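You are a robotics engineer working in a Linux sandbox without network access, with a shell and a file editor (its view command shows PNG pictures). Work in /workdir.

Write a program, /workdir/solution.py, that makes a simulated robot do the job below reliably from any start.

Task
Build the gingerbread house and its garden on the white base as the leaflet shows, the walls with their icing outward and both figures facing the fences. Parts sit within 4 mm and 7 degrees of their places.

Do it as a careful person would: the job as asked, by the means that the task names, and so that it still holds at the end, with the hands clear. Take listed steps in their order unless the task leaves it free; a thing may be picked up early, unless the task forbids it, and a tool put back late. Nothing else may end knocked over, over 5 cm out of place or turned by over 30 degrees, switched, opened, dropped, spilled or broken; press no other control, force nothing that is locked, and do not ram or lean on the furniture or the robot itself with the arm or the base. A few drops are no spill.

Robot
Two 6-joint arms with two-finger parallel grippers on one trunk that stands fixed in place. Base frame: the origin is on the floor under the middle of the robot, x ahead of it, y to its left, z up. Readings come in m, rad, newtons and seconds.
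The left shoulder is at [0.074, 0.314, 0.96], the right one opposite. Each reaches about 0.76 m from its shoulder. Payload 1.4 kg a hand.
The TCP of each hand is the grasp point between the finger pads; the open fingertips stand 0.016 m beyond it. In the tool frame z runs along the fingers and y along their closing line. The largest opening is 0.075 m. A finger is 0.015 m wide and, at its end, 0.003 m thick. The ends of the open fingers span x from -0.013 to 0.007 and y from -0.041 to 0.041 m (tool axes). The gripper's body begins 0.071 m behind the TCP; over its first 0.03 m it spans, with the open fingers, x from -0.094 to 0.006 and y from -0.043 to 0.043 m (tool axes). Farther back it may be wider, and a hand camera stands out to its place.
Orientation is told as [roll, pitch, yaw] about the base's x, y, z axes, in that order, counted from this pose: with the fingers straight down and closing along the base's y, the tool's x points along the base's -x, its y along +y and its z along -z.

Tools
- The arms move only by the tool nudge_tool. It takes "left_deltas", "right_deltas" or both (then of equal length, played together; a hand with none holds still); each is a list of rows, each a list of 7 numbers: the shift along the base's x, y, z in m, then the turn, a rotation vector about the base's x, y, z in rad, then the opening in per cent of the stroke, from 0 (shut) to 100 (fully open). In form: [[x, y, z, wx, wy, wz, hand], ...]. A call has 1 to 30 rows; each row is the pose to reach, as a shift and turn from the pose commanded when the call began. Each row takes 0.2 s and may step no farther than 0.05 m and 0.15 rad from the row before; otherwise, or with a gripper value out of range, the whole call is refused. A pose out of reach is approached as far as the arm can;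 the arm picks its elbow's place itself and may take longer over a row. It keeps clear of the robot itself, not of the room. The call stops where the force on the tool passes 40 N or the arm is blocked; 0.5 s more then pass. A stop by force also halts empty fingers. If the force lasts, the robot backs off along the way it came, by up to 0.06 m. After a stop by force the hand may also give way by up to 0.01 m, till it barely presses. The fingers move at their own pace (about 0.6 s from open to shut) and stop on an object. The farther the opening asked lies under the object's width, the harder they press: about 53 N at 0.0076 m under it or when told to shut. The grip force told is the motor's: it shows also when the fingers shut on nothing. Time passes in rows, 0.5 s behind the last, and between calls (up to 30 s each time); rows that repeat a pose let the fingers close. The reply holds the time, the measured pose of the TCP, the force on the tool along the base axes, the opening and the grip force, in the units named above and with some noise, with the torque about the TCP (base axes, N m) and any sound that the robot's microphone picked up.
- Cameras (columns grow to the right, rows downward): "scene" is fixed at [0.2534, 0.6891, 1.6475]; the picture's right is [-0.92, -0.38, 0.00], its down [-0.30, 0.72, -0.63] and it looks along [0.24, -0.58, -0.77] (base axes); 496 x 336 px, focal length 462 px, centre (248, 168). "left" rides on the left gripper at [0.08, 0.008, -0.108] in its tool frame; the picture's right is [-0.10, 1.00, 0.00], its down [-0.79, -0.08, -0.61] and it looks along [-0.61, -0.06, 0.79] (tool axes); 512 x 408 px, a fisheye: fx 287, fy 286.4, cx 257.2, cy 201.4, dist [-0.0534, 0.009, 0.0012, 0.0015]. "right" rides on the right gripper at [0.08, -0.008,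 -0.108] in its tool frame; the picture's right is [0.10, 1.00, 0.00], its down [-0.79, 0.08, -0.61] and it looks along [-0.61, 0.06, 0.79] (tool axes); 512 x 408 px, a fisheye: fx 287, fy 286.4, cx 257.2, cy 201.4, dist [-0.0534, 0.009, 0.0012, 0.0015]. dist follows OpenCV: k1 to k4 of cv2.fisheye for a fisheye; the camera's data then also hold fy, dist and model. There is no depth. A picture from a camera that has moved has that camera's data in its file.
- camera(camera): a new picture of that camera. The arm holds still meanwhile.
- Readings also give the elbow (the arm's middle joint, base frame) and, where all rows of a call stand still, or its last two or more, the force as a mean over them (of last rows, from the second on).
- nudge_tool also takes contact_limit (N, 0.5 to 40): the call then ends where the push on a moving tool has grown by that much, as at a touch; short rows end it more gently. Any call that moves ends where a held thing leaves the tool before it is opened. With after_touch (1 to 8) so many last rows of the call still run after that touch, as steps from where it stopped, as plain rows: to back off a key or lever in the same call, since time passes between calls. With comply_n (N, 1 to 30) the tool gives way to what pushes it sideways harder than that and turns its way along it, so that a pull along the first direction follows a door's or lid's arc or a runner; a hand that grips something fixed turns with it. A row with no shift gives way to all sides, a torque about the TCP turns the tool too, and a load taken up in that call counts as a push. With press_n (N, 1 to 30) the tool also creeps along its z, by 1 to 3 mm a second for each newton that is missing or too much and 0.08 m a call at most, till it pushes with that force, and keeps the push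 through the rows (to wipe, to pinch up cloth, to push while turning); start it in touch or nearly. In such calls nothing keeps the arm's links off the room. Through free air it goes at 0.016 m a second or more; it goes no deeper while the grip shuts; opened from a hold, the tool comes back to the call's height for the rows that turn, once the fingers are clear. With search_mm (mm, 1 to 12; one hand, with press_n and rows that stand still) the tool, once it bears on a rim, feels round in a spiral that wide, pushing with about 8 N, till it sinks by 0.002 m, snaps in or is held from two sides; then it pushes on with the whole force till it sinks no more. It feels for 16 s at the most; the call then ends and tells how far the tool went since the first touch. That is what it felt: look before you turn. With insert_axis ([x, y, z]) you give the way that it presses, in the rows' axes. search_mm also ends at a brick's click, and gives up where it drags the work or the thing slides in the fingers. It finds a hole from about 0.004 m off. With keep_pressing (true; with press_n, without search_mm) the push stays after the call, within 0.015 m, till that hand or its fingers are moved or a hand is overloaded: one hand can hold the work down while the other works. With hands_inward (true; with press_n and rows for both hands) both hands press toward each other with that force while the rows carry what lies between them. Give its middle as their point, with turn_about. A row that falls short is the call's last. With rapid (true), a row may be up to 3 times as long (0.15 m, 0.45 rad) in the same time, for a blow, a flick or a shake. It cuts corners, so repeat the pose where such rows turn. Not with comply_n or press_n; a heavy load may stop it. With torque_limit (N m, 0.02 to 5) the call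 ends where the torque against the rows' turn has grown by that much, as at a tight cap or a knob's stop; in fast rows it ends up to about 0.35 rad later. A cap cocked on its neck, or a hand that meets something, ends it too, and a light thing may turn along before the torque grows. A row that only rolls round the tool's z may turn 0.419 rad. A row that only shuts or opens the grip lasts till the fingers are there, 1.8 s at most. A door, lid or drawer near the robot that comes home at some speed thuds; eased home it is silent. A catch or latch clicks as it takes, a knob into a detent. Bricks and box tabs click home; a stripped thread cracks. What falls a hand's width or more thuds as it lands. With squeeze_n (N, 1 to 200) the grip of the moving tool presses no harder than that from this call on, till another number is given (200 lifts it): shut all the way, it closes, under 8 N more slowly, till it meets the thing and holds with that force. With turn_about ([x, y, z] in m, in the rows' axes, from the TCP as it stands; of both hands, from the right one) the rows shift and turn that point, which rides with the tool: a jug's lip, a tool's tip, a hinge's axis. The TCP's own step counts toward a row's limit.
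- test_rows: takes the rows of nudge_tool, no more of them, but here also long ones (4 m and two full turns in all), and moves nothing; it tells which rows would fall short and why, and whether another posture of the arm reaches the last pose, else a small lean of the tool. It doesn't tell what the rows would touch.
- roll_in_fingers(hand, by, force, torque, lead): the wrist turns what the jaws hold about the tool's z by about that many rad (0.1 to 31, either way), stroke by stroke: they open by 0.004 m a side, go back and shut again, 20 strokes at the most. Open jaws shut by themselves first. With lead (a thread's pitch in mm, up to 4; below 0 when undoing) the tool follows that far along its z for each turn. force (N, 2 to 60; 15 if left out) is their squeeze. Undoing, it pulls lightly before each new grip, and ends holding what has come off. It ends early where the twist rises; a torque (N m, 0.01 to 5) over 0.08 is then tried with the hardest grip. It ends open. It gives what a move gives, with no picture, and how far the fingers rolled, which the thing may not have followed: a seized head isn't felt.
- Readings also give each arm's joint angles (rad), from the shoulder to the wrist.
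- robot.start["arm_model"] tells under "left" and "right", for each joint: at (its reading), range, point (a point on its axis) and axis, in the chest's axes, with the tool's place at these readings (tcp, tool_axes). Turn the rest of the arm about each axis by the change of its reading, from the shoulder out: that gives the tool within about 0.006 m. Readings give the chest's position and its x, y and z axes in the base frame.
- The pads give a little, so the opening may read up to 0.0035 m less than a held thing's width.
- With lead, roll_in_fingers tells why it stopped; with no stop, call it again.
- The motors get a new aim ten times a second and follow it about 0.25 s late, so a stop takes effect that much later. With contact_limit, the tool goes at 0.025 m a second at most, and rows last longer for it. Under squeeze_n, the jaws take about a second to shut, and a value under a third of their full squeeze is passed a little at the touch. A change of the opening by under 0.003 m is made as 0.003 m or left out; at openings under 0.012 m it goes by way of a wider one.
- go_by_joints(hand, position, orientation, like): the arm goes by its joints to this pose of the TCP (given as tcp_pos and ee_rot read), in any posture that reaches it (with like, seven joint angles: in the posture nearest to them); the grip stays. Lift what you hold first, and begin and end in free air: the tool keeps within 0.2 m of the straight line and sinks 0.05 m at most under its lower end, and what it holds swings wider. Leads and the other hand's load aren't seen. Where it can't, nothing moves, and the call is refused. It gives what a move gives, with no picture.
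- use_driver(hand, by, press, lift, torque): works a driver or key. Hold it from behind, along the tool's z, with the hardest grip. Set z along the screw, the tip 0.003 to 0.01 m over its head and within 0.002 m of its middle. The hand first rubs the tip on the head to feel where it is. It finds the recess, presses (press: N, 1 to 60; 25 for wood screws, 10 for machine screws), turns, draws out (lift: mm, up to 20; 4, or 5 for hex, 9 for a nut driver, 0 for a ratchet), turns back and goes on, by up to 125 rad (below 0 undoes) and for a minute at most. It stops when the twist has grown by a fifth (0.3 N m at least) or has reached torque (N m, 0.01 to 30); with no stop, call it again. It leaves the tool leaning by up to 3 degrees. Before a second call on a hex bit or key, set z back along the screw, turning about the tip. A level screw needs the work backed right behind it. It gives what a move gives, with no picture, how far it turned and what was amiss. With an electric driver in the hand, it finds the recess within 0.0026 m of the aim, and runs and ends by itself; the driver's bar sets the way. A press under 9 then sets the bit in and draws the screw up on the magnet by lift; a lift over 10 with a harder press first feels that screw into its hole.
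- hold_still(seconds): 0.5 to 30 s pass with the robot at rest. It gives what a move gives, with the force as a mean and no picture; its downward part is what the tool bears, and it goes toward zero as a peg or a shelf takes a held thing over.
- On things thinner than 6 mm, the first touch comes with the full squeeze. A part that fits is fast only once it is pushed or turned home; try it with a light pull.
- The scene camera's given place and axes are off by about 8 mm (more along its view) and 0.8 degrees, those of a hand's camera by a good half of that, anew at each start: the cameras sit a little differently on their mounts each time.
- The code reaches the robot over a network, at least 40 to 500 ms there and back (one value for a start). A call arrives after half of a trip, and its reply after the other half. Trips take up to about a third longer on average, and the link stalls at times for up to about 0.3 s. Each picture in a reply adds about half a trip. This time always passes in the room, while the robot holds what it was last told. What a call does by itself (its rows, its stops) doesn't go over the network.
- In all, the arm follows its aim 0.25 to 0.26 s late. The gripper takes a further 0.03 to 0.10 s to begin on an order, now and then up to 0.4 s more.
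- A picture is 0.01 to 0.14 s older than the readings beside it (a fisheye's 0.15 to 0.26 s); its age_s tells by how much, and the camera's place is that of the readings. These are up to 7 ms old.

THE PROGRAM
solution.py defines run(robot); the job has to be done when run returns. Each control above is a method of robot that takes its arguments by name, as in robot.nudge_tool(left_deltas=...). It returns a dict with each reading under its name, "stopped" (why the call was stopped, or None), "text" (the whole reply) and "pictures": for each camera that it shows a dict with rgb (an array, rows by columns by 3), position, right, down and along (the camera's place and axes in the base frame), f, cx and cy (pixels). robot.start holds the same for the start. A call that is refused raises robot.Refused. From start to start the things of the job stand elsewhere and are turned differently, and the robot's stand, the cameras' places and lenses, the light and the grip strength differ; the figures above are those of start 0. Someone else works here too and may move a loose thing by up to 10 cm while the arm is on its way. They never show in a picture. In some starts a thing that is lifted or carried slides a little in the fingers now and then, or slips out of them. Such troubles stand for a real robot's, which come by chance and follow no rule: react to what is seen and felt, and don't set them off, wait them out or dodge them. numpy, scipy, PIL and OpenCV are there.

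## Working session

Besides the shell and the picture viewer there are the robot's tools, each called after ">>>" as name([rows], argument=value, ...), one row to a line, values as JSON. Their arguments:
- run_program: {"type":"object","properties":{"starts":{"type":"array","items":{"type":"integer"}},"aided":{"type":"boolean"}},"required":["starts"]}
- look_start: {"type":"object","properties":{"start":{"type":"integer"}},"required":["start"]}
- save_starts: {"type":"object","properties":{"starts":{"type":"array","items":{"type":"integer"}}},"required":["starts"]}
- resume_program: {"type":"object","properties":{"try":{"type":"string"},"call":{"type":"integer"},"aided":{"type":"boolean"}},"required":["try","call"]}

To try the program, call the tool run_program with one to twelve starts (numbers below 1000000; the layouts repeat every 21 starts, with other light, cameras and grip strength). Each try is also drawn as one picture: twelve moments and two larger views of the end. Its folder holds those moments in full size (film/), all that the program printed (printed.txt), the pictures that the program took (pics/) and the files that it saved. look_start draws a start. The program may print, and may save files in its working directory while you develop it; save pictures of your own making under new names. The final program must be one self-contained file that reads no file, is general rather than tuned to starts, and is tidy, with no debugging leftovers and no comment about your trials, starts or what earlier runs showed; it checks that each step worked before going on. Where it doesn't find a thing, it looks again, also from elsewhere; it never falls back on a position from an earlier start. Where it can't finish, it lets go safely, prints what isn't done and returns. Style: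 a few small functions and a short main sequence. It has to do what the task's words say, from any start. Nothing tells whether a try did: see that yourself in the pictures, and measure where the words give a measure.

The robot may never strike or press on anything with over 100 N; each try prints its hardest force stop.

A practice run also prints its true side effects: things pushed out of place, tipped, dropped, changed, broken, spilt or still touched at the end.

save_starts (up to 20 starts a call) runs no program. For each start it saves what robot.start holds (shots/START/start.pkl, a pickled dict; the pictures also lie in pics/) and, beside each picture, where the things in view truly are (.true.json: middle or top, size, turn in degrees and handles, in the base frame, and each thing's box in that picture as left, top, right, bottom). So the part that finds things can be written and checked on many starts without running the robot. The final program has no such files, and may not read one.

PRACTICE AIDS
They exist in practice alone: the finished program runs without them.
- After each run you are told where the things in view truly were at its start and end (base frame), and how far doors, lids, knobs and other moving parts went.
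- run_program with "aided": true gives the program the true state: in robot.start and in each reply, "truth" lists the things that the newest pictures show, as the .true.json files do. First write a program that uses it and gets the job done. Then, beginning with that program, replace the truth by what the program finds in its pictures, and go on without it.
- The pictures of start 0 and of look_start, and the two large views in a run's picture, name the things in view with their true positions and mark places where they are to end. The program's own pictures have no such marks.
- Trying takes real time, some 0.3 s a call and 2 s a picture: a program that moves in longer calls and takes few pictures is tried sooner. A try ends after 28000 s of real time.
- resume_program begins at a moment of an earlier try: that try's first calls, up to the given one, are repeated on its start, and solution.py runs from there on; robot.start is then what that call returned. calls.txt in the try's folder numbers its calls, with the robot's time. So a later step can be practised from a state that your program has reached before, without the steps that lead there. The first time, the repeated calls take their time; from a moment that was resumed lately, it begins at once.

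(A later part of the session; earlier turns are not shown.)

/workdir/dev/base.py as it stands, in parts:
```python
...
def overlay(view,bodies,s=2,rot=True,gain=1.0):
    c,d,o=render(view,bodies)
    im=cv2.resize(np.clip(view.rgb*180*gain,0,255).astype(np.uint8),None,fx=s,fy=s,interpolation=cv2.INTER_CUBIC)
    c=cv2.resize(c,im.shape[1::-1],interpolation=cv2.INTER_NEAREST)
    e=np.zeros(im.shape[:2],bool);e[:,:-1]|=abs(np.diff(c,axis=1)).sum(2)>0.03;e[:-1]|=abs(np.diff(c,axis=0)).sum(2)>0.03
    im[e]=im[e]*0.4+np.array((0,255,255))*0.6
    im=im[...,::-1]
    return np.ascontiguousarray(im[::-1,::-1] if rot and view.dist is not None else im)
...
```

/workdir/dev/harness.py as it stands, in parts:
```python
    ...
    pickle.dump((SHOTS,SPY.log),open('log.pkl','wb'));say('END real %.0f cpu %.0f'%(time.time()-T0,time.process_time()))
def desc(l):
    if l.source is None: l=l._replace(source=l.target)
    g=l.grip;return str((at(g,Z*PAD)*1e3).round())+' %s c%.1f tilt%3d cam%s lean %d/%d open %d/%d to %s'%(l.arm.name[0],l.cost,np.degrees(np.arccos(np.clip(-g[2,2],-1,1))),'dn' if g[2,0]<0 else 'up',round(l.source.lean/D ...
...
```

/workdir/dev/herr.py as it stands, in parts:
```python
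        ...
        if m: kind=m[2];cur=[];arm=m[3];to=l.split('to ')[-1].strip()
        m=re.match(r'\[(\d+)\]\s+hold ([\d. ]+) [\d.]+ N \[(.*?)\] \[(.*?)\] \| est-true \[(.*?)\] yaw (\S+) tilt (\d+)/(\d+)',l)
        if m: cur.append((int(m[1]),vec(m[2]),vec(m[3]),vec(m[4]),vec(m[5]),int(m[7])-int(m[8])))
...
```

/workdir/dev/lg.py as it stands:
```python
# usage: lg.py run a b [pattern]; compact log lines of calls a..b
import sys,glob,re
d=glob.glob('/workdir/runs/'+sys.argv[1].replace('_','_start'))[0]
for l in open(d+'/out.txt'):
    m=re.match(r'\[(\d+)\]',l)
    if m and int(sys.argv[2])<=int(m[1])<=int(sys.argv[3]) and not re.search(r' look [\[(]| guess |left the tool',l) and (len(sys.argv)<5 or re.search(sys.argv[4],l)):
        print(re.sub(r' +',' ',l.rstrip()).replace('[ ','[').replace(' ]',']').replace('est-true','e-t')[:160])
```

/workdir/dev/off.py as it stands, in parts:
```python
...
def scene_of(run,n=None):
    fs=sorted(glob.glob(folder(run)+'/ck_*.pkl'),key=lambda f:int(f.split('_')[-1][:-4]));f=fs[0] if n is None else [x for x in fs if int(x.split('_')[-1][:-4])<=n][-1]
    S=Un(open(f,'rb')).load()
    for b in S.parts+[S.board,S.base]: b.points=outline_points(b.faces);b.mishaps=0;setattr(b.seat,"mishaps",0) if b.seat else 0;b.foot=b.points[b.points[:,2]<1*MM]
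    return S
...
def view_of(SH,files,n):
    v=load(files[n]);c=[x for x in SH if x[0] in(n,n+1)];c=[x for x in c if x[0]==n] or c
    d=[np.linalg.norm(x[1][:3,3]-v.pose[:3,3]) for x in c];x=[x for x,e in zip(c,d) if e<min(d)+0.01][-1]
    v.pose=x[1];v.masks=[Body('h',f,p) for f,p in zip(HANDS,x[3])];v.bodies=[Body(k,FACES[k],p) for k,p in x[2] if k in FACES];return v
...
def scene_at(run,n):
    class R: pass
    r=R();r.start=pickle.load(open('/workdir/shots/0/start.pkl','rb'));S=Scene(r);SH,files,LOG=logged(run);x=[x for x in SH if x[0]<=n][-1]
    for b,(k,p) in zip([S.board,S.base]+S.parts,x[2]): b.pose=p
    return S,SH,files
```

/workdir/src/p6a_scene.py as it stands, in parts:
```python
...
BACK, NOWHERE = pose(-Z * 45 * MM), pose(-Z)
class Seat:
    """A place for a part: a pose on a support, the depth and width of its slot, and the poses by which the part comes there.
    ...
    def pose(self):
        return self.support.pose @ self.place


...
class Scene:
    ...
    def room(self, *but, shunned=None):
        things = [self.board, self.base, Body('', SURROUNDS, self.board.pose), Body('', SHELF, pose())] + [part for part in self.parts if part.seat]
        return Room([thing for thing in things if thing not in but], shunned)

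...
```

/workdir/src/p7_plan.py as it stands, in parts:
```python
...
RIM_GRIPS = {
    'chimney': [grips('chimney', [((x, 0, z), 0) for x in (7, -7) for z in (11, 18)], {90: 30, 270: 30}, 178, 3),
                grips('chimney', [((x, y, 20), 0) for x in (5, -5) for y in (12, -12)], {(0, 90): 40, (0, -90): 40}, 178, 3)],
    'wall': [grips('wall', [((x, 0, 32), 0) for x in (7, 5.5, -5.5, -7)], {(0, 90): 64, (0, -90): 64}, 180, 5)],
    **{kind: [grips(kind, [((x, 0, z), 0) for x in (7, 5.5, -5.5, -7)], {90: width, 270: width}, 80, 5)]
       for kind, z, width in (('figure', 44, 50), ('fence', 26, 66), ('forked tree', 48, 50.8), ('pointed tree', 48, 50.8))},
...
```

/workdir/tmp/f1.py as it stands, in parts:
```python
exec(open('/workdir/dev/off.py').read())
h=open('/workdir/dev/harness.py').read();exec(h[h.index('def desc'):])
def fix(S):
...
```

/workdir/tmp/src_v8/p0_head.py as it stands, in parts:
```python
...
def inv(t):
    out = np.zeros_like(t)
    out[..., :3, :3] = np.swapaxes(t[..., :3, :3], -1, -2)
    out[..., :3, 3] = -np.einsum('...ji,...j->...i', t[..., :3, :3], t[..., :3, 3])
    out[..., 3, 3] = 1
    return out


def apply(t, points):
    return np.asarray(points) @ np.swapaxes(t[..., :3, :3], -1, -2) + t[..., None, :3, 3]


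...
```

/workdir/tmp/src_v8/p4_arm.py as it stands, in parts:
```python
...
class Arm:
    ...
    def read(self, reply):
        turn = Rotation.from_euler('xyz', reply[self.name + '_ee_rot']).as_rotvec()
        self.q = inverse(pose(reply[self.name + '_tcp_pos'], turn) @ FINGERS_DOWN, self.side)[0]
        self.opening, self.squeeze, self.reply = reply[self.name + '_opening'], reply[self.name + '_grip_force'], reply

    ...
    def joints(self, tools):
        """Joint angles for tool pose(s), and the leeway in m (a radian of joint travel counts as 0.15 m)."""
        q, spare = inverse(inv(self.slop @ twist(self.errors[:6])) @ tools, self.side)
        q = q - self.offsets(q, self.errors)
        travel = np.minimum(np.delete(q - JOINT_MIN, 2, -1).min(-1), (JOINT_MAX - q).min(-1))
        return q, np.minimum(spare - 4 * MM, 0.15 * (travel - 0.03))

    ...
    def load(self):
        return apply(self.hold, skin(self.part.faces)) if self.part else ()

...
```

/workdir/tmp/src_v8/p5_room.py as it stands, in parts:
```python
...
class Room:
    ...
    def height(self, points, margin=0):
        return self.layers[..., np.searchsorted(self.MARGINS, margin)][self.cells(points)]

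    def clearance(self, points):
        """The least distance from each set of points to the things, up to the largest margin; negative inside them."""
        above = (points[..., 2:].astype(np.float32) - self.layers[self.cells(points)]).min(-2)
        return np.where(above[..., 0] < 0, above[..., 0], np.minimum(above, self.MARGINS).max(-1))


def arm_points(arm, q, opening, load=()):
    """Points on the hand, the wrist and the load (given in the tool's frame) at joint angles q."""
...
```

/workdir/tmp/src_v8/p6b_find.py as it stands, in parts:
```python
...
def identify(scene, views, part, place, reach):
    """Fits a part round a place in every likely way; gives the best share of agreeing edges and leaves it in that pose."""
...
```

>>> run_program(starts=[316,317,318,321,326,329,330,333], aided=true)

```text
start 316: the program ran to its end; ended at 711 s after 212 calls; force stops 0; side effects: none; picture: runs/046_start316/film.png
truly, at the start (base frame, m): gingerbread gable middle [0.585, 0.145, 0.807], turned -90.0 degrees; gingerbread wall middle [0.475, 0.145, 0.784], turned -90.0 degrees; gingerbread roof panel middle [0.487, -0.348, 0.764], turned 0.0 degrees; gingerbread figure middle [0.36, 0.187, 0.787], turned -90.0 degrees; wafer fence middle [0.33, -0.045, 0.772], turned -90.0 degrees; gingerbread gable middle [0.53, 0.145, 0.807], turned -90.0 degrees; gingerbread wall middle [0.42, 0.145, 0.784], turned -90.0 degrees; gingerbread roof panel middle [0.621, -0.34, 0.764], turned 116.0 degrees; gingerbread figure middle [0.36, 0.103, 0.787], turned -90.0 degrees; wafer fence middle [0.33, -0.155, 0.772], turned -90.0 degrees; chocolate chimney middle [0.295, -0.412, 0.772], turned -88.0 degrees; forked tree half middle [0.33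, -0.265, 0.792], turned -90.0 degrees; pointed tree half middle [0.33, -0.368, 0.799], turned -90.0 degrees; peppermint stick middle [0.4, -0.385, 0.787], turned -90.0 degrees; pastry board middle [0.47, -0.1, 0.754], turned -90.0 degrees; grooved house base middle [0.51, -0.1, 0.763], turned -90.0 degrees
truly, at the end (base frame, m): gingerbread gable middle [0.585, 0.145, 0.807], turned -90.0 degrees; gingerbread wall middle [0.486, 0.027, 0.777], turned -52.0 degrees; gingerbread roof panel middle [0.487, -0.348, 0.764], turned 0.0 degrees; gingerbread figure middle [0.36, 0.187, 0.787], turned -90.0 degrees; wafer fence middle [0.33, -0.045, 0.772], turned -90.0 degrees; gingerbread gable middle [0.53, 0.145, 0.807], turned -90.0 degrees; gingerbread wall middle [0.42, 0.145, 0.784], turned -90.0 degrees; gingerbread roof panel middle [0.621, -0.34, 0.764], turned 116.0 degrees; gingerbread figure middle [0.36, 0.103, 0.787], turned -90.0 degrees; wafer fence middle [0.33, -0.155, 0.772], turned -90.0 degrees; chocolate chimney middle [0.295, -0.412, 0.772], turned -88.0 degrees; forked tree half middle [0.33, -0.265, 0.792], turned -90.0 degrees; pointed tree half middle [0.33, -0.368, 0.799], turned -90.0 degrees; peppermint stick middle [0.48, -0.038, 0.78], turned 78.0 degrees; pastry board middle [0.47, -0.1, 0.754], turned -90.0 degrees; grooved house base middle [0.51, -0.1, 0.763], turned -90.0 degrees

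start 317: the program ran to its end; ended at 313 s after 95 calls; force stops 0; side effects: none; picture: runs/046_start317/film.png
truly, at the start (base frame, m): gingerbread gable middle [0.535, 0.145, 0.807], turned -90.0 degrees; gingerbread wall middle [0.425, 0.145, 0.784], turned -90.0 degrees; gingerbread roof panel middle [0.437, -0.348, 0.764], turned 0.0 degrees; gingerbread figure middle [0.31, 0.187, 0.787], turned -90.0 degrees; wafer fence middle [0.28, -0.045, 0.772], turned -90.0 degrees; gingerbread gable middle [0.48, 0.145, 0.807], turned -90.0 degrees; gingerbread wall middle [0.37, 0.145, 0.784], turned -90.0 degrees; gingerbread roof panel middle [0.566, -0.368, 0.764], turned 151.0 degrees; gingerbread figure middle [0.31, 0.103, 0.787], turned -90.0 degrees; wafer fence middle [0.28, -0.155, 0.772], turned -90.0 degrees; chocolate chimney middle [0.635, -0.233, 0.755], turned 18.0 degrees; forked tree half middle [0.28, -0.265, 0.792], turned -90.0 degrees; pointed tree half middle [0.28, -0.368, 0.799], turned -90.0 degrees; peppermint stick middle [0.35, -0.385, 0.787], turned -90.0 degrees; pastry board middle [0.42, -0.1, 0.754], turned -90.0 degrees; grooved house base middle [0.46, -0.1, 0.763], turned -90.0 degrees
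truly, at the end (base frame, m): gingerbread gable middle [0.535, 0.145, 0.807], turned -90.0 degrees; gingerbread wall middle [0.389, 0.012, 0.777], turned 47.0 degrees; gingerbread roof panel middle [0.437, -0.348, 0.764], turned 0.0 degrees; gingerbread figure middle [0.31, 0.187, 0.787], turned -90.0 degrees; wafer fence middle [0.28, -0.045, 0.772], turned -90.0 degrees; gingerbread gable middle [0.48, 0.145, 0.807], turned -90.0 degrees; gingerbread wall middle [0.37, 0.145, 0.784], turned -90.0 degrees; gingerbread roof panel middle [0.566, -0.368, 0.764], turned 151.0 degrees; gingerbread figure middle [0.426, -0.077, 0.777], turned -175.0 degrees; wafer fence middle [0.28, -0.155, 0.772], turned -90.0 degrees; chocolate chimney middle [0.635, -0.233, 0.755], turned 18.0 degrees; forked tree half middle [0.28, -0.265, 0.792], turned -90.0 degrees; pointed tree half middle [0.28, -0.368, 0.799], turned -90.0 degrees; peppermint stick middle [0.35, -0.385, 0.787], turned -90.0 degrees; pastry board middle [0.42, -0.1, 0.754], turned -90.0 degrees; grooved house base middle [0.46, -0.1, 0.763], turned -90.0 degrees

start 318: the program ran to its end; ended at 751 s after 208 calls; force stops 0; side effects: none; picture: runs/046_start318/film.png
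truly, at the start (base frame, m): gingerbread gable middle [0.635, 0.195, 0.807], turned -90.0 degrees; gingerbread wall middle [0.525, 0.195, 0.784], turned -90.0 degrees; gingerbread roof panel middle [0.537, -0.298, 0.764], turned 0.0 degrees; gingerbread figure middle [0.41, 0.237, 0.787], turned -90.0 degrees; wafer fence middle [0.38, 0.005, 0.772], turned -90.0 degrees; gingerbread gable middle [0.58, 0.195, 0.807], turned -90.0 degrees; gingerbread wall middle [0.47, 0.195, 0.784], turned -90.0 degrees; gingerbread roof panel middle [0.647, -0.298, 0.764], turned 0.0 degrees; gingerbread figure middle [0.41, 0.153, 0.787], turned -90.0 degrees; wafer fence middle [0.38, -0.105, 0.772], turned -90.0 degrees; chocolate chimney middle [0.416, -0.354, 0.772], turned -84.0 degrees; forked tree half middle [0.38, -0.215, 0.792], turned -90.0 degrees; pointed tree half middle [0.38, -0.318, 0.799], turned -90.0 degrees; peppermint stick middle [0.45, -0.335, 0.787], turned -90.0 degrees; pastry board middle [0.52, -0.05, 0.754], turned -90.0 degrees; grooved house base middle [0.56, -0.05, 0.763], turned -90.0 degrees
truly, at the end (base frame, m): gingerbread gable middle [0.635, 0.195, 0.807], turned -90.0 degrees; gingerbread wall middle [0.46, -0.024, 0.777], turned -2.0 degrees; gingerbread roof panel middle [0.537, -0.298, 0.764], turned 0.0 degrees; gingerbread figure middle [0.41, 0.237, 0.787], turned -90.0 degrees; wafer fence middle [0.472, -0.024, 0.801], turned 158.0 degrees; gingerbread gable middle [0.58, 0.195, 0.807], turned -90.0 degrees; gingerbread wall middle [0.47, 0.195, 0.784], turned -90.0 degrees; gingerbread roof panel middle [0.647, -0.298, 0.764], turned 0.0 degrees; gingerbread figure middle [0.41, 0.153, 0.787], turned -90.0 degrees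; wafer fence middle [0.38, -0.105, 0.772], turned -90.0 degrees; chocolate chimney middle [0.416, -0.354, 0.772], turned -84.0 degrees; forked tree half middle [0.38, -0.215, 0.792], turned -90.0 degrees; pointed tree half middle [0.38, -0.318, 0.799], turned -90.0 degrees; peppermint stick middle [0.45, -0.335, 0.787], turned -90.0 degrees; pastry board middle [0.52, -0.05, 0.754], turned -90.0 degrees

start 321: the program ran to its end; ended at 716 s after 250 calls; force stops 0; side effects: none; picture: runs/046_start321/film.png
truly, at the start (base frame, m): gingerbread gable middle [0.535, 0.195, 0.807], turned -90.0 degrees; gingerbread wall middle [0.425, 0.195, 0.784], turned -90.0 degrees; gingerbread roof panel middle [0.437, -0.298, 0.764], turned 0.0 degrees; gingerbread figure middle [0.31, 0.237, 0.787], turned -90.0 degrees; wafer fence middle [0.28, 0.005, 0.772], turned -90.0 degrees; gingerbread gable middle [0.48, 0.195, 0.807], turned -90.0 degrees; gingerbread wall middle [0.37, 0.195, 0.784], turned -90.0 degrees; gingerbread roof panel middle [0.613, -0.324, 0.761], turned -176.0 degrees; gingerbread figure middle [0.31, 0.153, 0.787], turned -90.0 degrees; wafer fence middle [0.28, -0.105, 0.772], turned -90.0 degrees; chocolate chimney middle [0.531, -0.337, 0.772], turned 118.0 degrees; forked tree half middle [0.28, -0.215, 0.792], turned -90.0 degrees; pointed tree half middle [0.28, -0.318, 0.799], turned -90.0 degrees; peppermint stick middle [0.35, -0.335, 0.787], turned -90.0 degrees; pastry board middle [0.42, -0.05, 0.754], turned -90.0 degrees; grooved house base middle [0.46, -0.05, 0.763], turned -90.0 degrees
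truly, at the end (base frame, m): gingerbread gable middle [0.535, 0.195, 0.807], turned -90.0 degrees; gingerbread wall middle [0.426, 0.195, 0.784], turned -90.0 degrees; gingerbread roof panel middle [0.437, -0.298, 0.764], turned 0.0 degrees; gingerbread figure middle [0.31, 0.237, 0.787], turned -90.0 degrees; wafer fence middle [0.277, 0.005, 0.772], turned -90.0 degrees; gingerbread gable middle [0.48, 0.195, 0.807], turned -90.0 degrees; gingerbread wall middle [0.37, 0.195, 0.784], turned -90.0 degrees; gingerbread roof panel middle [0.614, -0.324, 0.761], turned -177.0 degrees; gingerbread figure middle [0.31, 0.153, 0.787], turned -90.0 degrees; wafer fence middle [0.28, -0.105, 0.772], turned -90.0 degrees; chocolate chimney middle [0.531, -0.337, 0.772], turned 118.0 degrees; forked tree half middle [0.281, -0.214, 0.792], turned 90.0 degrees; pointed tree half middle [0.28, -0.318, 0.799], turned -90.0 degrees; peppermint stick middle [0.35, -0.335, 0.787], turned -90.0 degrees; grooved house base middle [0.46, -0.05, 0.763], turned -90.0 degrees; pastry board middle [0.42, -0.05, 0.754], turned -90.0 degrees

start 326: the program ran to its end; ended at 1298 s after 336 calls; force stops 0; side effects: none; picture: runs/046_start326/film.png
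truly, at the start (base frame, m): gingerbread gable middle [0.535, 0.245, 0.807], turned -90.0 degrees; gingerbread wall middle [0.425, 0.245, 0.784], turned -90.0 degrees; gingerbread roof panel middle [0.437, -0.248, 0.764], turned 0.0 degrees; gingerbread figure middle [0.31, 0.287, 0.787], turned -90.0 degrees; wafer fence middle [0.28, 0.055, 0.772], turned -90.0 degrees; gingerbread gable middle [0.48, 0.245, 0.807], turned -90.0 degrees; gingerbread wall middle [0.37, 0.245, 0.784], turned -90.0 degrees; gingerbread roof panel middle [0.567, -0.23, 0.764], turned -71.0 degrees; gingerbread figure middle [0.31, 0.203, 0.787], turned -90.0 degrees; wafer fence middle [0.28, -0.055, 0.772], turned -90.0 degrees; chocolate chimney middle [0.344, -0.194, 0.772], turned 81.0 degrees; forked tree half middle [0.28, -0.165, 0.792], turned -90.0 degrees; pointed tree half middle [0.28, -0.268, 0.799], turned -90.0 degrees; peppermint stick middle [0.35, -0.285, 0.787], turned -90.0 degrees; pastry board middle [0.42, 0.0, 0.754], turned -90.0 degrees; grooved house base middle [0.46, 0.0, 0.763], turned -90.0 degrees
truly, at the end (base frame, m): gingerbread gable middle [0.535, 0.245, 0.807], turned -90.0 degrees; gingerbread wall middle [0.425, 0.245, 0.784], turned -90.0 degrees; gingerbread roof panel middle [0.437, -0.248, 0.764], turned 0.0 degrees; gingerbread figure middle [0.31, 0.287, 0.787], turned -90.0 degrees; wafer fence middle [0.28, 0.055, 0.772], turned -90.0 degrees; gingerbread gable middle [0.48, 0.245, 0.807], turned -90.0 degrees; gingerbread wall middle [0.364, 0.244, 0.784], turned -90.0 degrees; gingerbread roof panel middle [0.567, -0.23, 0.764], turned -71.0 degrees; gingerbread figure middle [0.31, 0.203, 0.787], turned -90.0 degrees; wafer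 fence middle [0.28, -0.055, 0.772], turned -90.0 degrees; chocolate chimney middle [0.344, -0.194, 0.772], turned 81.0 degrees; forked tree half middle [0.28, -0.165, 0.792], turned -90.0 degrees; pointed tree half middle [0.519, -0.084, 0.777], turned 77.0 degrees; peppermint stick middle [0.35, -0.285, 0.787], turned -90.0 degrees; grooved house base middle [0.46, 0.0, 0.763], turned -90.0 degrees; pastry board middle [0.42, 0.0, 0.754], turned -90.0 degrees

start 329: the program ran to its end; ended at 1323 s after 344 calls; force stops 0; side effects: none; picture: runs/046_start329/film.png
truly, at the start (base frame, m): gingerbread gable middle [0.585, 0.245, 0.807], turned -90.0 degrees; gingerbread wall middle [0.475, 0.245, 0.784], turned -90.0 degrees; gingerbread roof panel middle [0.487, -0.248, 0.764], turned 0.0 degrees; gingerbread figure middle [0.36, 0.287, 0.787], turned -90.0 degrees; wafer fence middle [0.33, 0.055, 0.772], turned -90.0 degrees; gingerbread gable middle [0.53, 0.245, 0.807], turned -90.0 degrees; gingerbread wall middle [0.42, 0.245, 0.784], turned -90.0 degrees; gingerbread roof panel middle [0.615, -0.237, 0.764], turned 2.0 degrees; gingerbread figure middle [0.36, 0.203, 0.787], turned -90.0 degrees; wafer fence middle [0.33, -0.055, 0.772], turned -90.0 degrees; chocolate chimney middle [0.367, -0.185, 0.772], turned -74.0 degrees; forked tree half middle [0.33, -0.165, 0.792], turned -90.0 degrees; pointed tree half middle [0.33, -0.268, 0.799], turned -90.0 degrees; peppermint stick middle [0.4, -0.285, 0.787], turned -90.0 degrees; pastry board middle [0.47, 0.0, 0.754], turned -90.0 degrees; grooved house base middle [0.51, 0.0, 0.763], turned -90.0 degrees
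truly, at the end (base frame, m): gingerbread gable middle [0.585, 0.245, 0.807], turned -90.0 degrees; gingerbread wall middle [0.475, 0.245, 0.784], turned -90.0 degrees; gingerbread roof panel middle [0.487, -0.248, 0.764], turned 0.0 degrees; gingerbread figure middle [0.36, 0.287, 0.787], turned -90.0 degrees; wafer fence middle [0.33, 0.055, 0.772], turned -90.0 degrees; gingerbread gable middle [0.53, 0.245, 0.807], turned -90.0 degrees; gingerbread wall middle [0.421, 0.245, 0.784], turned -90.0 degrees; gingerbread roof panel middle [0.615, -0.237, 0.764], turned 2.0 degrees; gingerbread figure middle [0.36, 0.203, 0.787], turned -90.0 degrees; wafer fence middle [0.52, -0.086, 0.794], turned 112.0 degrees; chocolate chimney middle [0.367, -0.185, 0.772], turned -74.0 degrees; forked tree half middle [0.33, -0.165, 0.792], turned -90.0 degrees; pointed tree half middle [0.33, -0.268, 0.799], turned -90.0 degrees; peppermint stick middle [0.4, -0.285, 0.787], turned -90.0 degrees; pastry board middle [0.47, 0.0, 0.754], turned -90.0 degrees; grooved house base middle [0.51, 0.0, 0.763], turned -90.0 degrees

start 330: the program ran to its end; ended at 352 s after 103 calls; force stops 0; side effects: none; picture: runs/046_start330/film.png
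truly, at the start (base frame, m): gingerbread gable middle [0.585, 0.345, 0.807], turned -90.0 degrees; gingerbread wall middle [0.475, 0.345, 0.784], turned -90.0 degrees; gingerbread roof panel middle [0.487, -0.148, 0.764], turned 0.0 degrees; gingerbread figure middle [0.36, 0.387, 0.787], turned -90.0 degrees; wafer fence middle [0.33, 0.155, 0.772], turned -90.0 degrees; gingerbread gable middle [0.53, 0.345, 0.807], turned -90.0 degrees; gingerbread wall middle [0.42, 0.345, 0.784], turned -90.0 degrees; gingerbread roof panel middle [0.597, -0.148, 0.764], turned 0.0 degrees; gingerbread figure middle [0.36, 0.303, 0.787], turned -90.0 degrees; wafer fence middle [0.33, 0.045, 0.772], turned -90.0 degrees; chocolate chimney middle [0.685, -0.091, 0.753], turned -63.0 degrees; forked tree half middle [0.33, -0.065, 0.792], turned -90.0 degrees; pointed tree half middle [0.33, -0.168, 0.799], turned -90.0 degrees; peppermint stick middle [0.4, -0.185, 0.787], turned -90.0 degrees; pastry board middle [0.47, 0.1, 0.754], turned -90.0 degrees; grooved house base middle [0.51, 0.1, 0.763], turned -90.0 degrees
truly, at the end (base frame, m): gingerbread gable middle [0.585, 0.345, 0.807], turned -90.0 degrees; gingerbread wall middle [0.444, 0.26, 0.775], turned -10.0 degrees; gingerbread roof panel middle [0.487, -0.148, 0.764], turned 0.0 degrees; gingerbread figure middle [0.536, 0.018, 0.777], turned 66.0 degrees; wafer fence middle [0.33, 0.155, 0.772], turned -90.0 degrees; gingerbread gable middle [0.53, 0.345, 0.807], turned -90.0 degrees; gingerbread wall middle [0.42, 0.345, 0.784], turned -90.0 degrees; gingerbread roof panel middle [0.597, -0.148, 0.764], turned 0.0 degrees; gingerbread figure middle [0.36, 0.303, 0.787], turned -90.0 degrees; wafer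 fence middle [0.33, 0.045, 0.772], turned -90.0 degrees; chocolate chimney middle [0.685, -0.091, 0.753], turned -63.0 degrees; forked tree half middle [0.33, -0.065, 0.792], turned -90.0 degrees; pointed tree half middle [0.33, -0.168, 0.799], turned -90.0 degrees; peppermint stick middle [0.4, -0.185, 0.787], turned -90.0 degrees; grooved house base middle [0.51, 0.1, 0.763], turned -90.0 degrees; pastry board middle [0.47, 0.1, 0.754], turned -90.0 degrees

start 333: the program ran to its end; ended at 961 s after 293 calls; force stops 0; side effects: none; picture: runs/046_start333/film.png
truly, at the start (base frame, m): gingerbread gable middle [0.585, 0.195, 0.807], turned -90.0 degrees; gingerbread wall middle [0.475, 0.195, 0.784], turned -90.0 degrees; gingerbread roof panel middle [0.487, -0.298, 0.764], turned 0.0 degrees; gingerbread figure middle [0.36, 0.237, 0.787], turned -90.0 degrees; wafer fence middle [0.33, 0.005, 0.772], turned -90.0 degrees; gingerbread gable middle [0.53, 0.195, 0.807], turned -90.0 degrees; gingerbread wall middle [0.42, 0.195, 0.784], turned -90.0 degrees; gingerbread roof panel middle [0.597, -0.298, 0.764], turned 0.0 degrees; gingerbread figure middle [0.36, 0.153, 0.787], turned -90.0 degrees; wafer fence middle [0.33, -0.105, 0.772], turned -90.0 degrees; chocolate chimney middle [0.363, -0.094, 0.772], turned 90.0 degrees; forked tree half middle [0.33, -0.215, 0.792], turned -90.0 degrees; pointed tree half middle [0.33, -0.318, 0.799], turned -90.0 degrees; peppermint stick middle [0.4, -0.335, 0.787], turned -90.0 degrees; pastry board middle [0.47, -0.05, 0.754], turned -90.0 degrees; grooved house base middle [0.51, -0.05, 0.763], turned -90.0 degrees
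truly, at the end (base frame, m): gingerbread gable middle [0.585, 0.195, 0.807], turned -90.0 degrees; gingerbread wall middle [0.475, 0.195, 0.784], turned -90.0 degrees; gingerbread roof panel middle [0.487, -0.298, 0.764], turned 0.0 degrees; gingerbread figure middle [0.36, 0.237, 0.787], turned -90.0 degrees; wafer fence middle [0.33, 0.005, 0.772], turned -90.0 degrees; gingerbread gable middle [0.53, 0.195, 0.807], turned -90.0 degrees; gingerbread wall middle [0.42, 0.195, 0.784], turned -90.0 degrees; gingerbread roof panel middle [0.597, -0.298, 0.764], turned 0.0 degrees; gingerbread figure middle [0.361, 0.153, 0.787], turned -90.0 degrees; wafer fence middle [0.33, -0.105, 0.772], turned -90.0 degrees; chocolate chimney middle [0.363, -0.094, 0.772], turned 90.0 degrees; forked tree half middle [0.33, -0.215, 0.792], turned -90.0 degrees; pointed tree half middle [0.33, -0.318, 0.799], turned -90.0 degrees; peppermint stick middle [0.4, -0.335, 0.787], turned -90.0 degrees; pastry board middle [0.47, -0.05, 0.754], turned -90.0 degrees; grooved house base middle [0.51, -0.05, 0.763], turned -90.0 degrees
```

```bash
cd /workdir; for s in 316 317 318 321 326 329 330 333; do echo "== $s"; grep -A999 DROPPED runs/046_start$s/out.txt | grep -E 'DROPPED|found|cam|NOT DONE|MISHAP|RECOVERED|Error|orient' | grep -v CHECK | sed -E 's/ +/ /g; s/\| est-true/|/; s/orient ([0-9]+) of ([0-9]+).*/o\1\/\2/' | cut -c1-105 | awk '/^\[[0-9]+\] o[0-9]/{printf "%s ",$2;next}{print}'; done
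```

```text
== 316
[83] DROPPED wall [468.4 8. 816.5]
[93] found [-49.1 107.6 23.8] [-28.9 84.7 30.1] | [ 1.2 -1.3 0.2] yaw 3.9 tilt 88/90
[93] NOT DONE no arm can bring the wall to its place
[107] DROPPED stick [445. -34.4 820.3]
[212] NOT DONE the stick was not found
== 317
[63] DROPPED wall [365.9 38.4 820. ]
[69] found [-94.4 133.5 24.5] [102.9 -40.2 102.4] | [-3.5 7.9 -1.1] yaw -28.3 tilt 90/90
[69] NOT DONE no arm can bring the wall to its place
[85] DROPPED figure [ 431.9 -101.1 823.8]
[95] found [-30.3 -11.9 24.1] [-65.7 -70.7 -65.4] | [ 1.1 9.8 -0.9] yaw -30.0 tilt 90/90
[95] NOT DONE no arm can bring the figure to its place
== 318
[52] DROPPED wall [484.6 -18.2 819.4]
[59] found [-98.4 55. 24.9] [ 67.5 -69. 68.3] | [-3.4 -5.2 0.2] yaw -19.3 tilt 89/90
[59] wall [ 7. 0. 32.] r c16.2 tilt 89 camup lean 0/0 open 74/74 to [ 67. -45.]
[72] MISHAP the wall is lost
[82] NOT DONE no arm can bring the wall to its place
[95] DROPPED fence [466.5 -25.9 828.9]
[208] NOT DONE the fence was not found
== 321
[64] DROPPED wall [363.2 -47.7 831.2]
[71] found [-112.5 16.8 24. ] [-88.9 52.2 77.6] | [ 2.1 -9.3 0. ] yaw -16.8 tilt 92/93
[71] wall [-7. 0. 32.] l c16.8 tilt 90 camdn lean 0/0 open 74/74 to [ 84. -32.]
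o538/717 o298/498 o357/714 o297/506 [117] wall [ 0. -32. 52.] l c5.2 tilt 39 camup lean 0/-6 open 27/27 to [-35. 245.]
o473/683 o224/449 o260/632 o215/447 [155] RECOVERED | [ 2.2 -8.2 -0.6] yaw 0.2 tilt 0/0
[167] DROPPED forked tree [ 408.1 -143.6 806. ]
[177] found [-51.1 -92.5 24.8] [-40. -83.5 -40. ] | [ 2.2 -9.1 -0.4] yaw 37.3 tilt 90/90
[177] forked tree [ 7. 0. 48.] r c13.9 tilt 59 camdn lean 0/0 open 70/70 to [ 35. -44.]
o247/353 o296/380 [221] forked tree [ 0. -12. 54.] r c3.0 tilt 9 camdn lean 0/0 open 27/27 to [-180. -165.]
[250] RECOVERED | [ 1.8 -10.2 -0.5] yaw -0.1 tilt 1/0
== 326
[52] DROPPED wall [404.8 -86.7 808. ]
[59] found [-57.3 -89.1 24.3] [ 13.8 -89.5 13.7] | [-7.4 -3.9 -1.2] yaw 6.9 tilt 90/90
[59] wall [ 7. 0. 32.] r c19.2 tilt 90 camdn lean 0/0 open 74/74 to [ 67. -45.]
o308/478 o429/481 o303/464 o352/491 [116] wall [ 0. 0. 52.] l c3.3 tilt 39 camup lean 0/0 open 27/27 to [-90. 245.]
[131] MISHAP the wall is lost
[284] NOT DONE the wall was not found
[297] DROPPED pointed tree [432.9 -42.7 820.1]
[308] found [-14.4 -36.8 25.3] [-68.9 69.9 67.5] | [-9.2 -2.3 0.1] yaw -37.5 tilt 91/90
[308] pointed tree [-7. 0. 48.] l c15.6 tilt 55 camdn lean 0/0 open 70/70 to [ 40. -114.]
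[320] MISHAP the pointed tree is lost
[336] NOT DONE no arm can bring the pointed tree to its place
== 329
[59] DROPPED wall [429.7 -70.4 811.8]
[70] found [-97.4 -66.9 26.8] [ 130.6 10.4 -111.5] | [ 9.6 -4.5 0.2] yaw -10.2 tilt 99/100
[70] wall [-7. 0. 32.] r c27.3 tilt 90 camdn lean 0/0 open 74/74 to [ 3. -44.]
o471/490 o321/488 o343/483 o323/505 [112] wall [-7. 0. 32.] r c7.9 tilt 90 camdn lean 0/0 open 74/74 to [-90. -84.]
o321/413 o274/602 o286/424 o277/595 [161] wall [ 0. 0. 52.] l c3.3 tilt 39 camup lean 0/0 open 27/27 to [-90. 245.]
o561/695 o319/597 o361/662 o313/548 [202] RECOVERED | [ 6.2 -3.4 -0.6] yaw 0.3 tilt 1/0
[215] DROPPED fence [527.1 -88.7 805.7]
[344] NOT DONE the fence was not found
== 330
[66] DROPPED wall [435.8 213.9 824.7]
[80] found [-72.2 128.5 29.4] [-70.1 81. 55.7] | [-0.3 -3.1 0.7] yaw 9.7 tilt 101/102
[80] NOT DONE no arm can bring the wall to its place
[93] DROPPED figure [514.6 32.7 815.9]
[103] found [ -4.4 -68.1 24.1] [113.4 -22.6 113.2] | [ 2.8 -2.7 -1.1] yaw 10.2 tilt 90/90
[103] NOT DONE no arm can bring the figure to its place
== 333
[57] DROPPED wall [483.9 -40.8 826.1]
[63] found [-23.4 12.1 24. ] [ 108.6 30.6 -109.9] | [-0. -5.6 -0.3] yaw 13.3 tilt 89/90
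[63] wall [-7. 0. 32.] r c15.9 tilt 90 camdn lean 0/0 open 74/74 to [-90. 20.]
o529/648 o321/516 o352/643 o317/530 [110] wall [ 0. 0. 52.] l c3.3 tilt 39 camup lean 0/0 open 27/27 to [-90. 245.]
o543/665 o270/465 o326/618 o260/445 [156] RECOVERED | [ 0.2 -3.9 -0.1] yaw -0.3 tilt 0/0
[169] DROPPED figure [461.3 39.1 815.1]
[180] found [-47. 93.5 24.6] [ -1.4 -89.9 -1.7] | [ 0.4 -5. -0.7] yaw 29.0 tilt 90/90
[180] figure [ 7. 0. 44.] r c13.9 tilt 29 camup lean 0/0 open 70/70 to [ 40. -114.]
o276/359 o222/416 [228] figure [ 0. 0. 45.] r c3.1 tilt 24 camdn lean 0/0 open 27/27 to [-150. 203.]
[242] MISHAP the robot is in the way of its left arm
[242] figure [-0. 1. 43.] r c8.1 tilt 24 camdn lean 0/0 open 26/26 to [-90. 52.]
[264] figure [ 0. 0. 45.] l c5.1 tilt 15 camdn lean 0/0 open 27/27 to [-150. 203.]
[293] RECOVERED | [-0.9 -4.1 -0.1] yaw -0.4 tilt 0/0
```

```bash
cd /workdir && python3 dev/lg.py 046_326 116 140 'cam|rest|pinch|lift|hold|hover|down|home|placed|MISHAP|in slot|STOP' | cut -c1-150; python3 dev/lg.py 046_326 308 322 'rest|cage|pinch|lift|hold|MISHAP|STOP' | cut -c1-150; python3 dev/lg.py 046_318 59 73 'rest|cage|pinch|lift|hold|MISHAP|STOP' | cut -c1-150;  python3 dev/lg.py 046_333 228 243 'rest|cage|pinch|lift|hold|hover|MISHAP|STOP' | cut -c1-150; grep -h "pinch 7" runs/046_*/out.txt; python3 dev/lg.py 046_316 107 118 'guess' | cut -c1-150
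```

```text
[116] wall [0. 0. 52.] l c3.3 tilt 39 camup lean 0/0 open 27/27 to [-90. 245.]
[122] rest 0.78 [-0.8 0.5 -4.] [0.1 0.8 0.1] | e-t [-7.1 -3.2 0.1] yaw -1.9 tilt 90/90
[127] pinch 27.0 > 6.8 mm 3.6 N 1.1 s
[128] lifted 6.8 mm 3.6 N
[131] MISHAP the wall is lost
[139] in slot 0.15 [10.3 -2.2 0.2] [0.1 0.1 14.4] | e-t [62.2 -282. 23.8] yaw 0.7 tilt 90/0
[314] rest 0.71 [-0.6 0.1 0.5] [0.7 0.3 0.] | e-t [-8.7 -1.8 0.5] yaw 39.2 tilt 91/90
[316] cage [0.1 -0.7 -1.7] [-0.1 0.1 0.]
[317] pinch 71.0 > 50.4 mm 3.0 N 1.0 s
[318] lifted 50.4 mm 2.0 N
[320] MISHAP the pointed tree is lost
[64] rest 0.68 [-1.2 0. 0.1] [-0.3 -0.5 0.7] | e-t [-3.5 -5.3 -1.3] yaw 35.4 tilt 90/90
[66] cage [-2.1 0.8 -1.8] [-0.1 -0.1 0.3]
[67] cage [-2.4 1. -0.3] [0. -0.3 -0.]
[68] cage [-1.4 1.8 -1.8] [-0. -0.1 -0.1]
[69] cage [-0.3 1.1 -2.3] [-0.2 0.2 0.]
[70] pinch 74.2 > 62.4 mm 1.9 N 1.2 s
[72] MISHAP the wall is lost
[233] rest 0.55 [0.5 0.6 -0.1] [0.1 -0.5 0.5] | e-t [-1.7 -5.8 -0.1] yaw 0.0 tilt 1/0
[235] cage [-0.6 -0.1 1.5] [-0.1 0.2 -0.]
[236] pinch 27.0 > 6.8 mm 4.0 N 1.3 s
[237] lifted 6.8 mm 4.2 N
[242] MISHAP the robot is in the way of its left arm
[70]   pinch 74.2 > 62.4 mm 1.9 N 1.2 s  
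[80]   pinch 73.8 > 61.5 mm 6.2 N 1.2 s  
[187]   pinch 70.4 > 49.3 mm 5.8 N 2.6 s  
[68]   pinch 73.6 > 61.6 mm 5.8 N 1.3 s  
[317]   pinch 71.0 > 50.4 mm 3.0 N 1.0 s  
[81]   pinch 73.5 > 61.2 mm 5.5 N 1.6 s  
[127]   pinch 74.1 > 62.4 mm 3.3 N 3.9 s  
[74]   pinch 73.6 > 61.6 mm 5.6 N 1.5 s  
```

```bash
cd /workdir && cat > tmp/f2.py <<'EOF'
exec(open('/workdir/dev/off.py').read())
h=open('/workdir/dev/harness.py').read();exec(h[h.index('def desc'):])
for run,n,name in (('046_316',93,'wall'),('046_317',69,'wall'),('046_317',95,'figure'),('046_330',80,'wall'),('046_330',103,'figure')):
    S=scene_of(run,n);part=[p for p in S.parts if p.name==name and p.seat and not p.seat.depth][0];room=S.room(part);H=RIM_GRIPS[name][0]
    P=apply(part.pose,part.points);print(run,name,'low',(P[:,2]-room.height(P)).min()*1e3,len(H.tools))
    for arm in S.arms:
        q,lee=arm.joints(np.array([part.pose@H.tools,part.pose@H.tools@BACK]));cl=room.clearance(arm_points(arm,q[0],0*H.widths+.072));ok=lee.min(0)>0
        tilt=np.degrees(np.arccos(-(part.pose@H.tools)[:,2,2]))
        print('  ',arm.name,'reach',ok.sum(),[(int(tilt[k]),round(float(cl[k]*1e3),1)) for k in np.argsort(-np.where(ok,cl-0.02*(tilt<24),-1))[:8] if ok[k]])
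EOF
python3 tmp/f2.py
```

```text
046_316 wall low -1.8582501720134648 584
   left reach 60 [(24, -0.5), (29, -0.7), (34, -0.9), (24, -2.0), (29, -2.2), (34, -2.4), (39, -11.3), (39, -12.8)]
   right reach 7 [(5, -11.4), (10, -11.8), (9, -11.9), (5, -12.9), (5, -12.9), (10, -13.3), (9, -13.4)]
046_317 wall low -1.9633781937630213 584
   left reach 168 [(25, 0.1), (30, -0.0), (25, -0.1), (30, -0.3), (35, -0.5), (40, -0.5), (45, -0.5), (25, -1.4)]
   right reach 64 [(25, -0.1), (30, -0.3), (35, -0.5), (40, -0.6), (45, -0.6), (25, -1.6), (30, -1.8), (35, -2.0)]
046_317 figure low -1.840185161120611 264
   left reach 61 [(24, -0.0), (29, -0.2), (34, -0.4), (49, -0.4), (39, -0.5), (44, -0.5), (24, -1.5), (29, -1.7)]
   right reach 16 [(9, 1.1), (9, 1.1), (14, 0.7), (19, 0.4), (9, 0.0), (9, 0.0), (14, -0.8), (19, -1.1)]
046_330 wall low -0.6147258644927378 584
   left reach 64 [(24, 2.0), (24, 2.0), (28, -2.1), (28, -3.6), (24, -7.5), (24, -9.0), (33, -9.8), (33, -11.3)]
   right reach 0 []
046_330 figure low -2.236161330698483 264
   left reach 0 []
   right reach 0 []
```

```bash
cd /workdir && python3 dev/lg.py 046_326 139 175 'in slot|guess 0.[3-9]' | cut -c1-150; grep -A200 "DROPPED stick" runs/046_start316/out.txt | grep guess | sort -k3 -r | head -4 | cut -c1-150; python3 - <<'EOF'
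import pickle,numpy as np
SH,LOG=pickle.load(open('/workdir/runs/046_start326/log.pkl','rb'))
for n,kw,r in LOG:
    if 128<=n<=132: print(n,[(k,len(v)) for k,v in kw.items() if 'deltas' in k],r['stopped'],np.round(r['left_tcp_pos'],3),r['left_opening'],r['left_grip_force'])
EOF
cat > tmp/f3.py <<'EOF'
exec(open('/workdir/dev/off.py').read())
S,SH,files=scene_at('046_316',113);ns=[n for n in files if 107<n<=114];print(ns)
views=[view_of(SH,files,n) for n in sorted(ns)[:2]];part=S.parts[10];part.seat=None;part.pose=NOWHERE
for p in S.parts[11:]: p.seat=Seat(S.board,pose())
src=open('/workdir/src/p6b_find.py').read().replace("        twins =","        print('%.1f'%(area*1e4),(inv(S.board.pose)@guess)[:3,3]*1e3) if len(pr)<6 else 0;pr.append(0)\n        twins =");pr=[];exec(src)
print(identify(S,views,part,np.array([.445,-.034,.752]),.22))
cv2.imwrite('/workdir/tmp/v.png',np.hstack([overlay(v,[S.base],1.2) for v in views]))
EOF
python3 tmp/f3.py
```

```text
[139] in slot 0.15 [10.3 -2.2 0.2] [0.1 0.1 14.4] | e-t [62.2 -282. 23.8] yaw 0.7 tilt 90/0
[144] in slot 0.32 [5. -2.5 5.] [0.2 -12.9 -0.] | e-t [-8.3 -4.9 4.1] yaw 0.7 tilt 13/12
128 [('left_deltas', 8)] None [ 0.473 -0.039  0.843] 0.0068 3.6
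129 [('left_deltas', 30)] None [0.396 0.19  0.914] 0.0068 3.6
130 [('left_deltas', 18)] stopped in row 14 (left hand): the held thing left the tool; the commanded pose is now the measured one [0.371 0.247 0.867] 0.006 0.1
131 [] None [0.37  0.246 0.867] 0.006 0.0
132 [('left_deltas', 1)] None [0.37  0.246 0.867] 0.027 0.0
[113, 111]
0.8 [-110.8  280.7   16. ]
0.8 [-90.2 213.8  16. ]
0.4 [-104.4  217.1   16. ]
0.4 [-107.  287.   16.]
0.0 [-48.7 -81.1  28. ]
0.0 [-47.2 -81.9  28. ]
0
```

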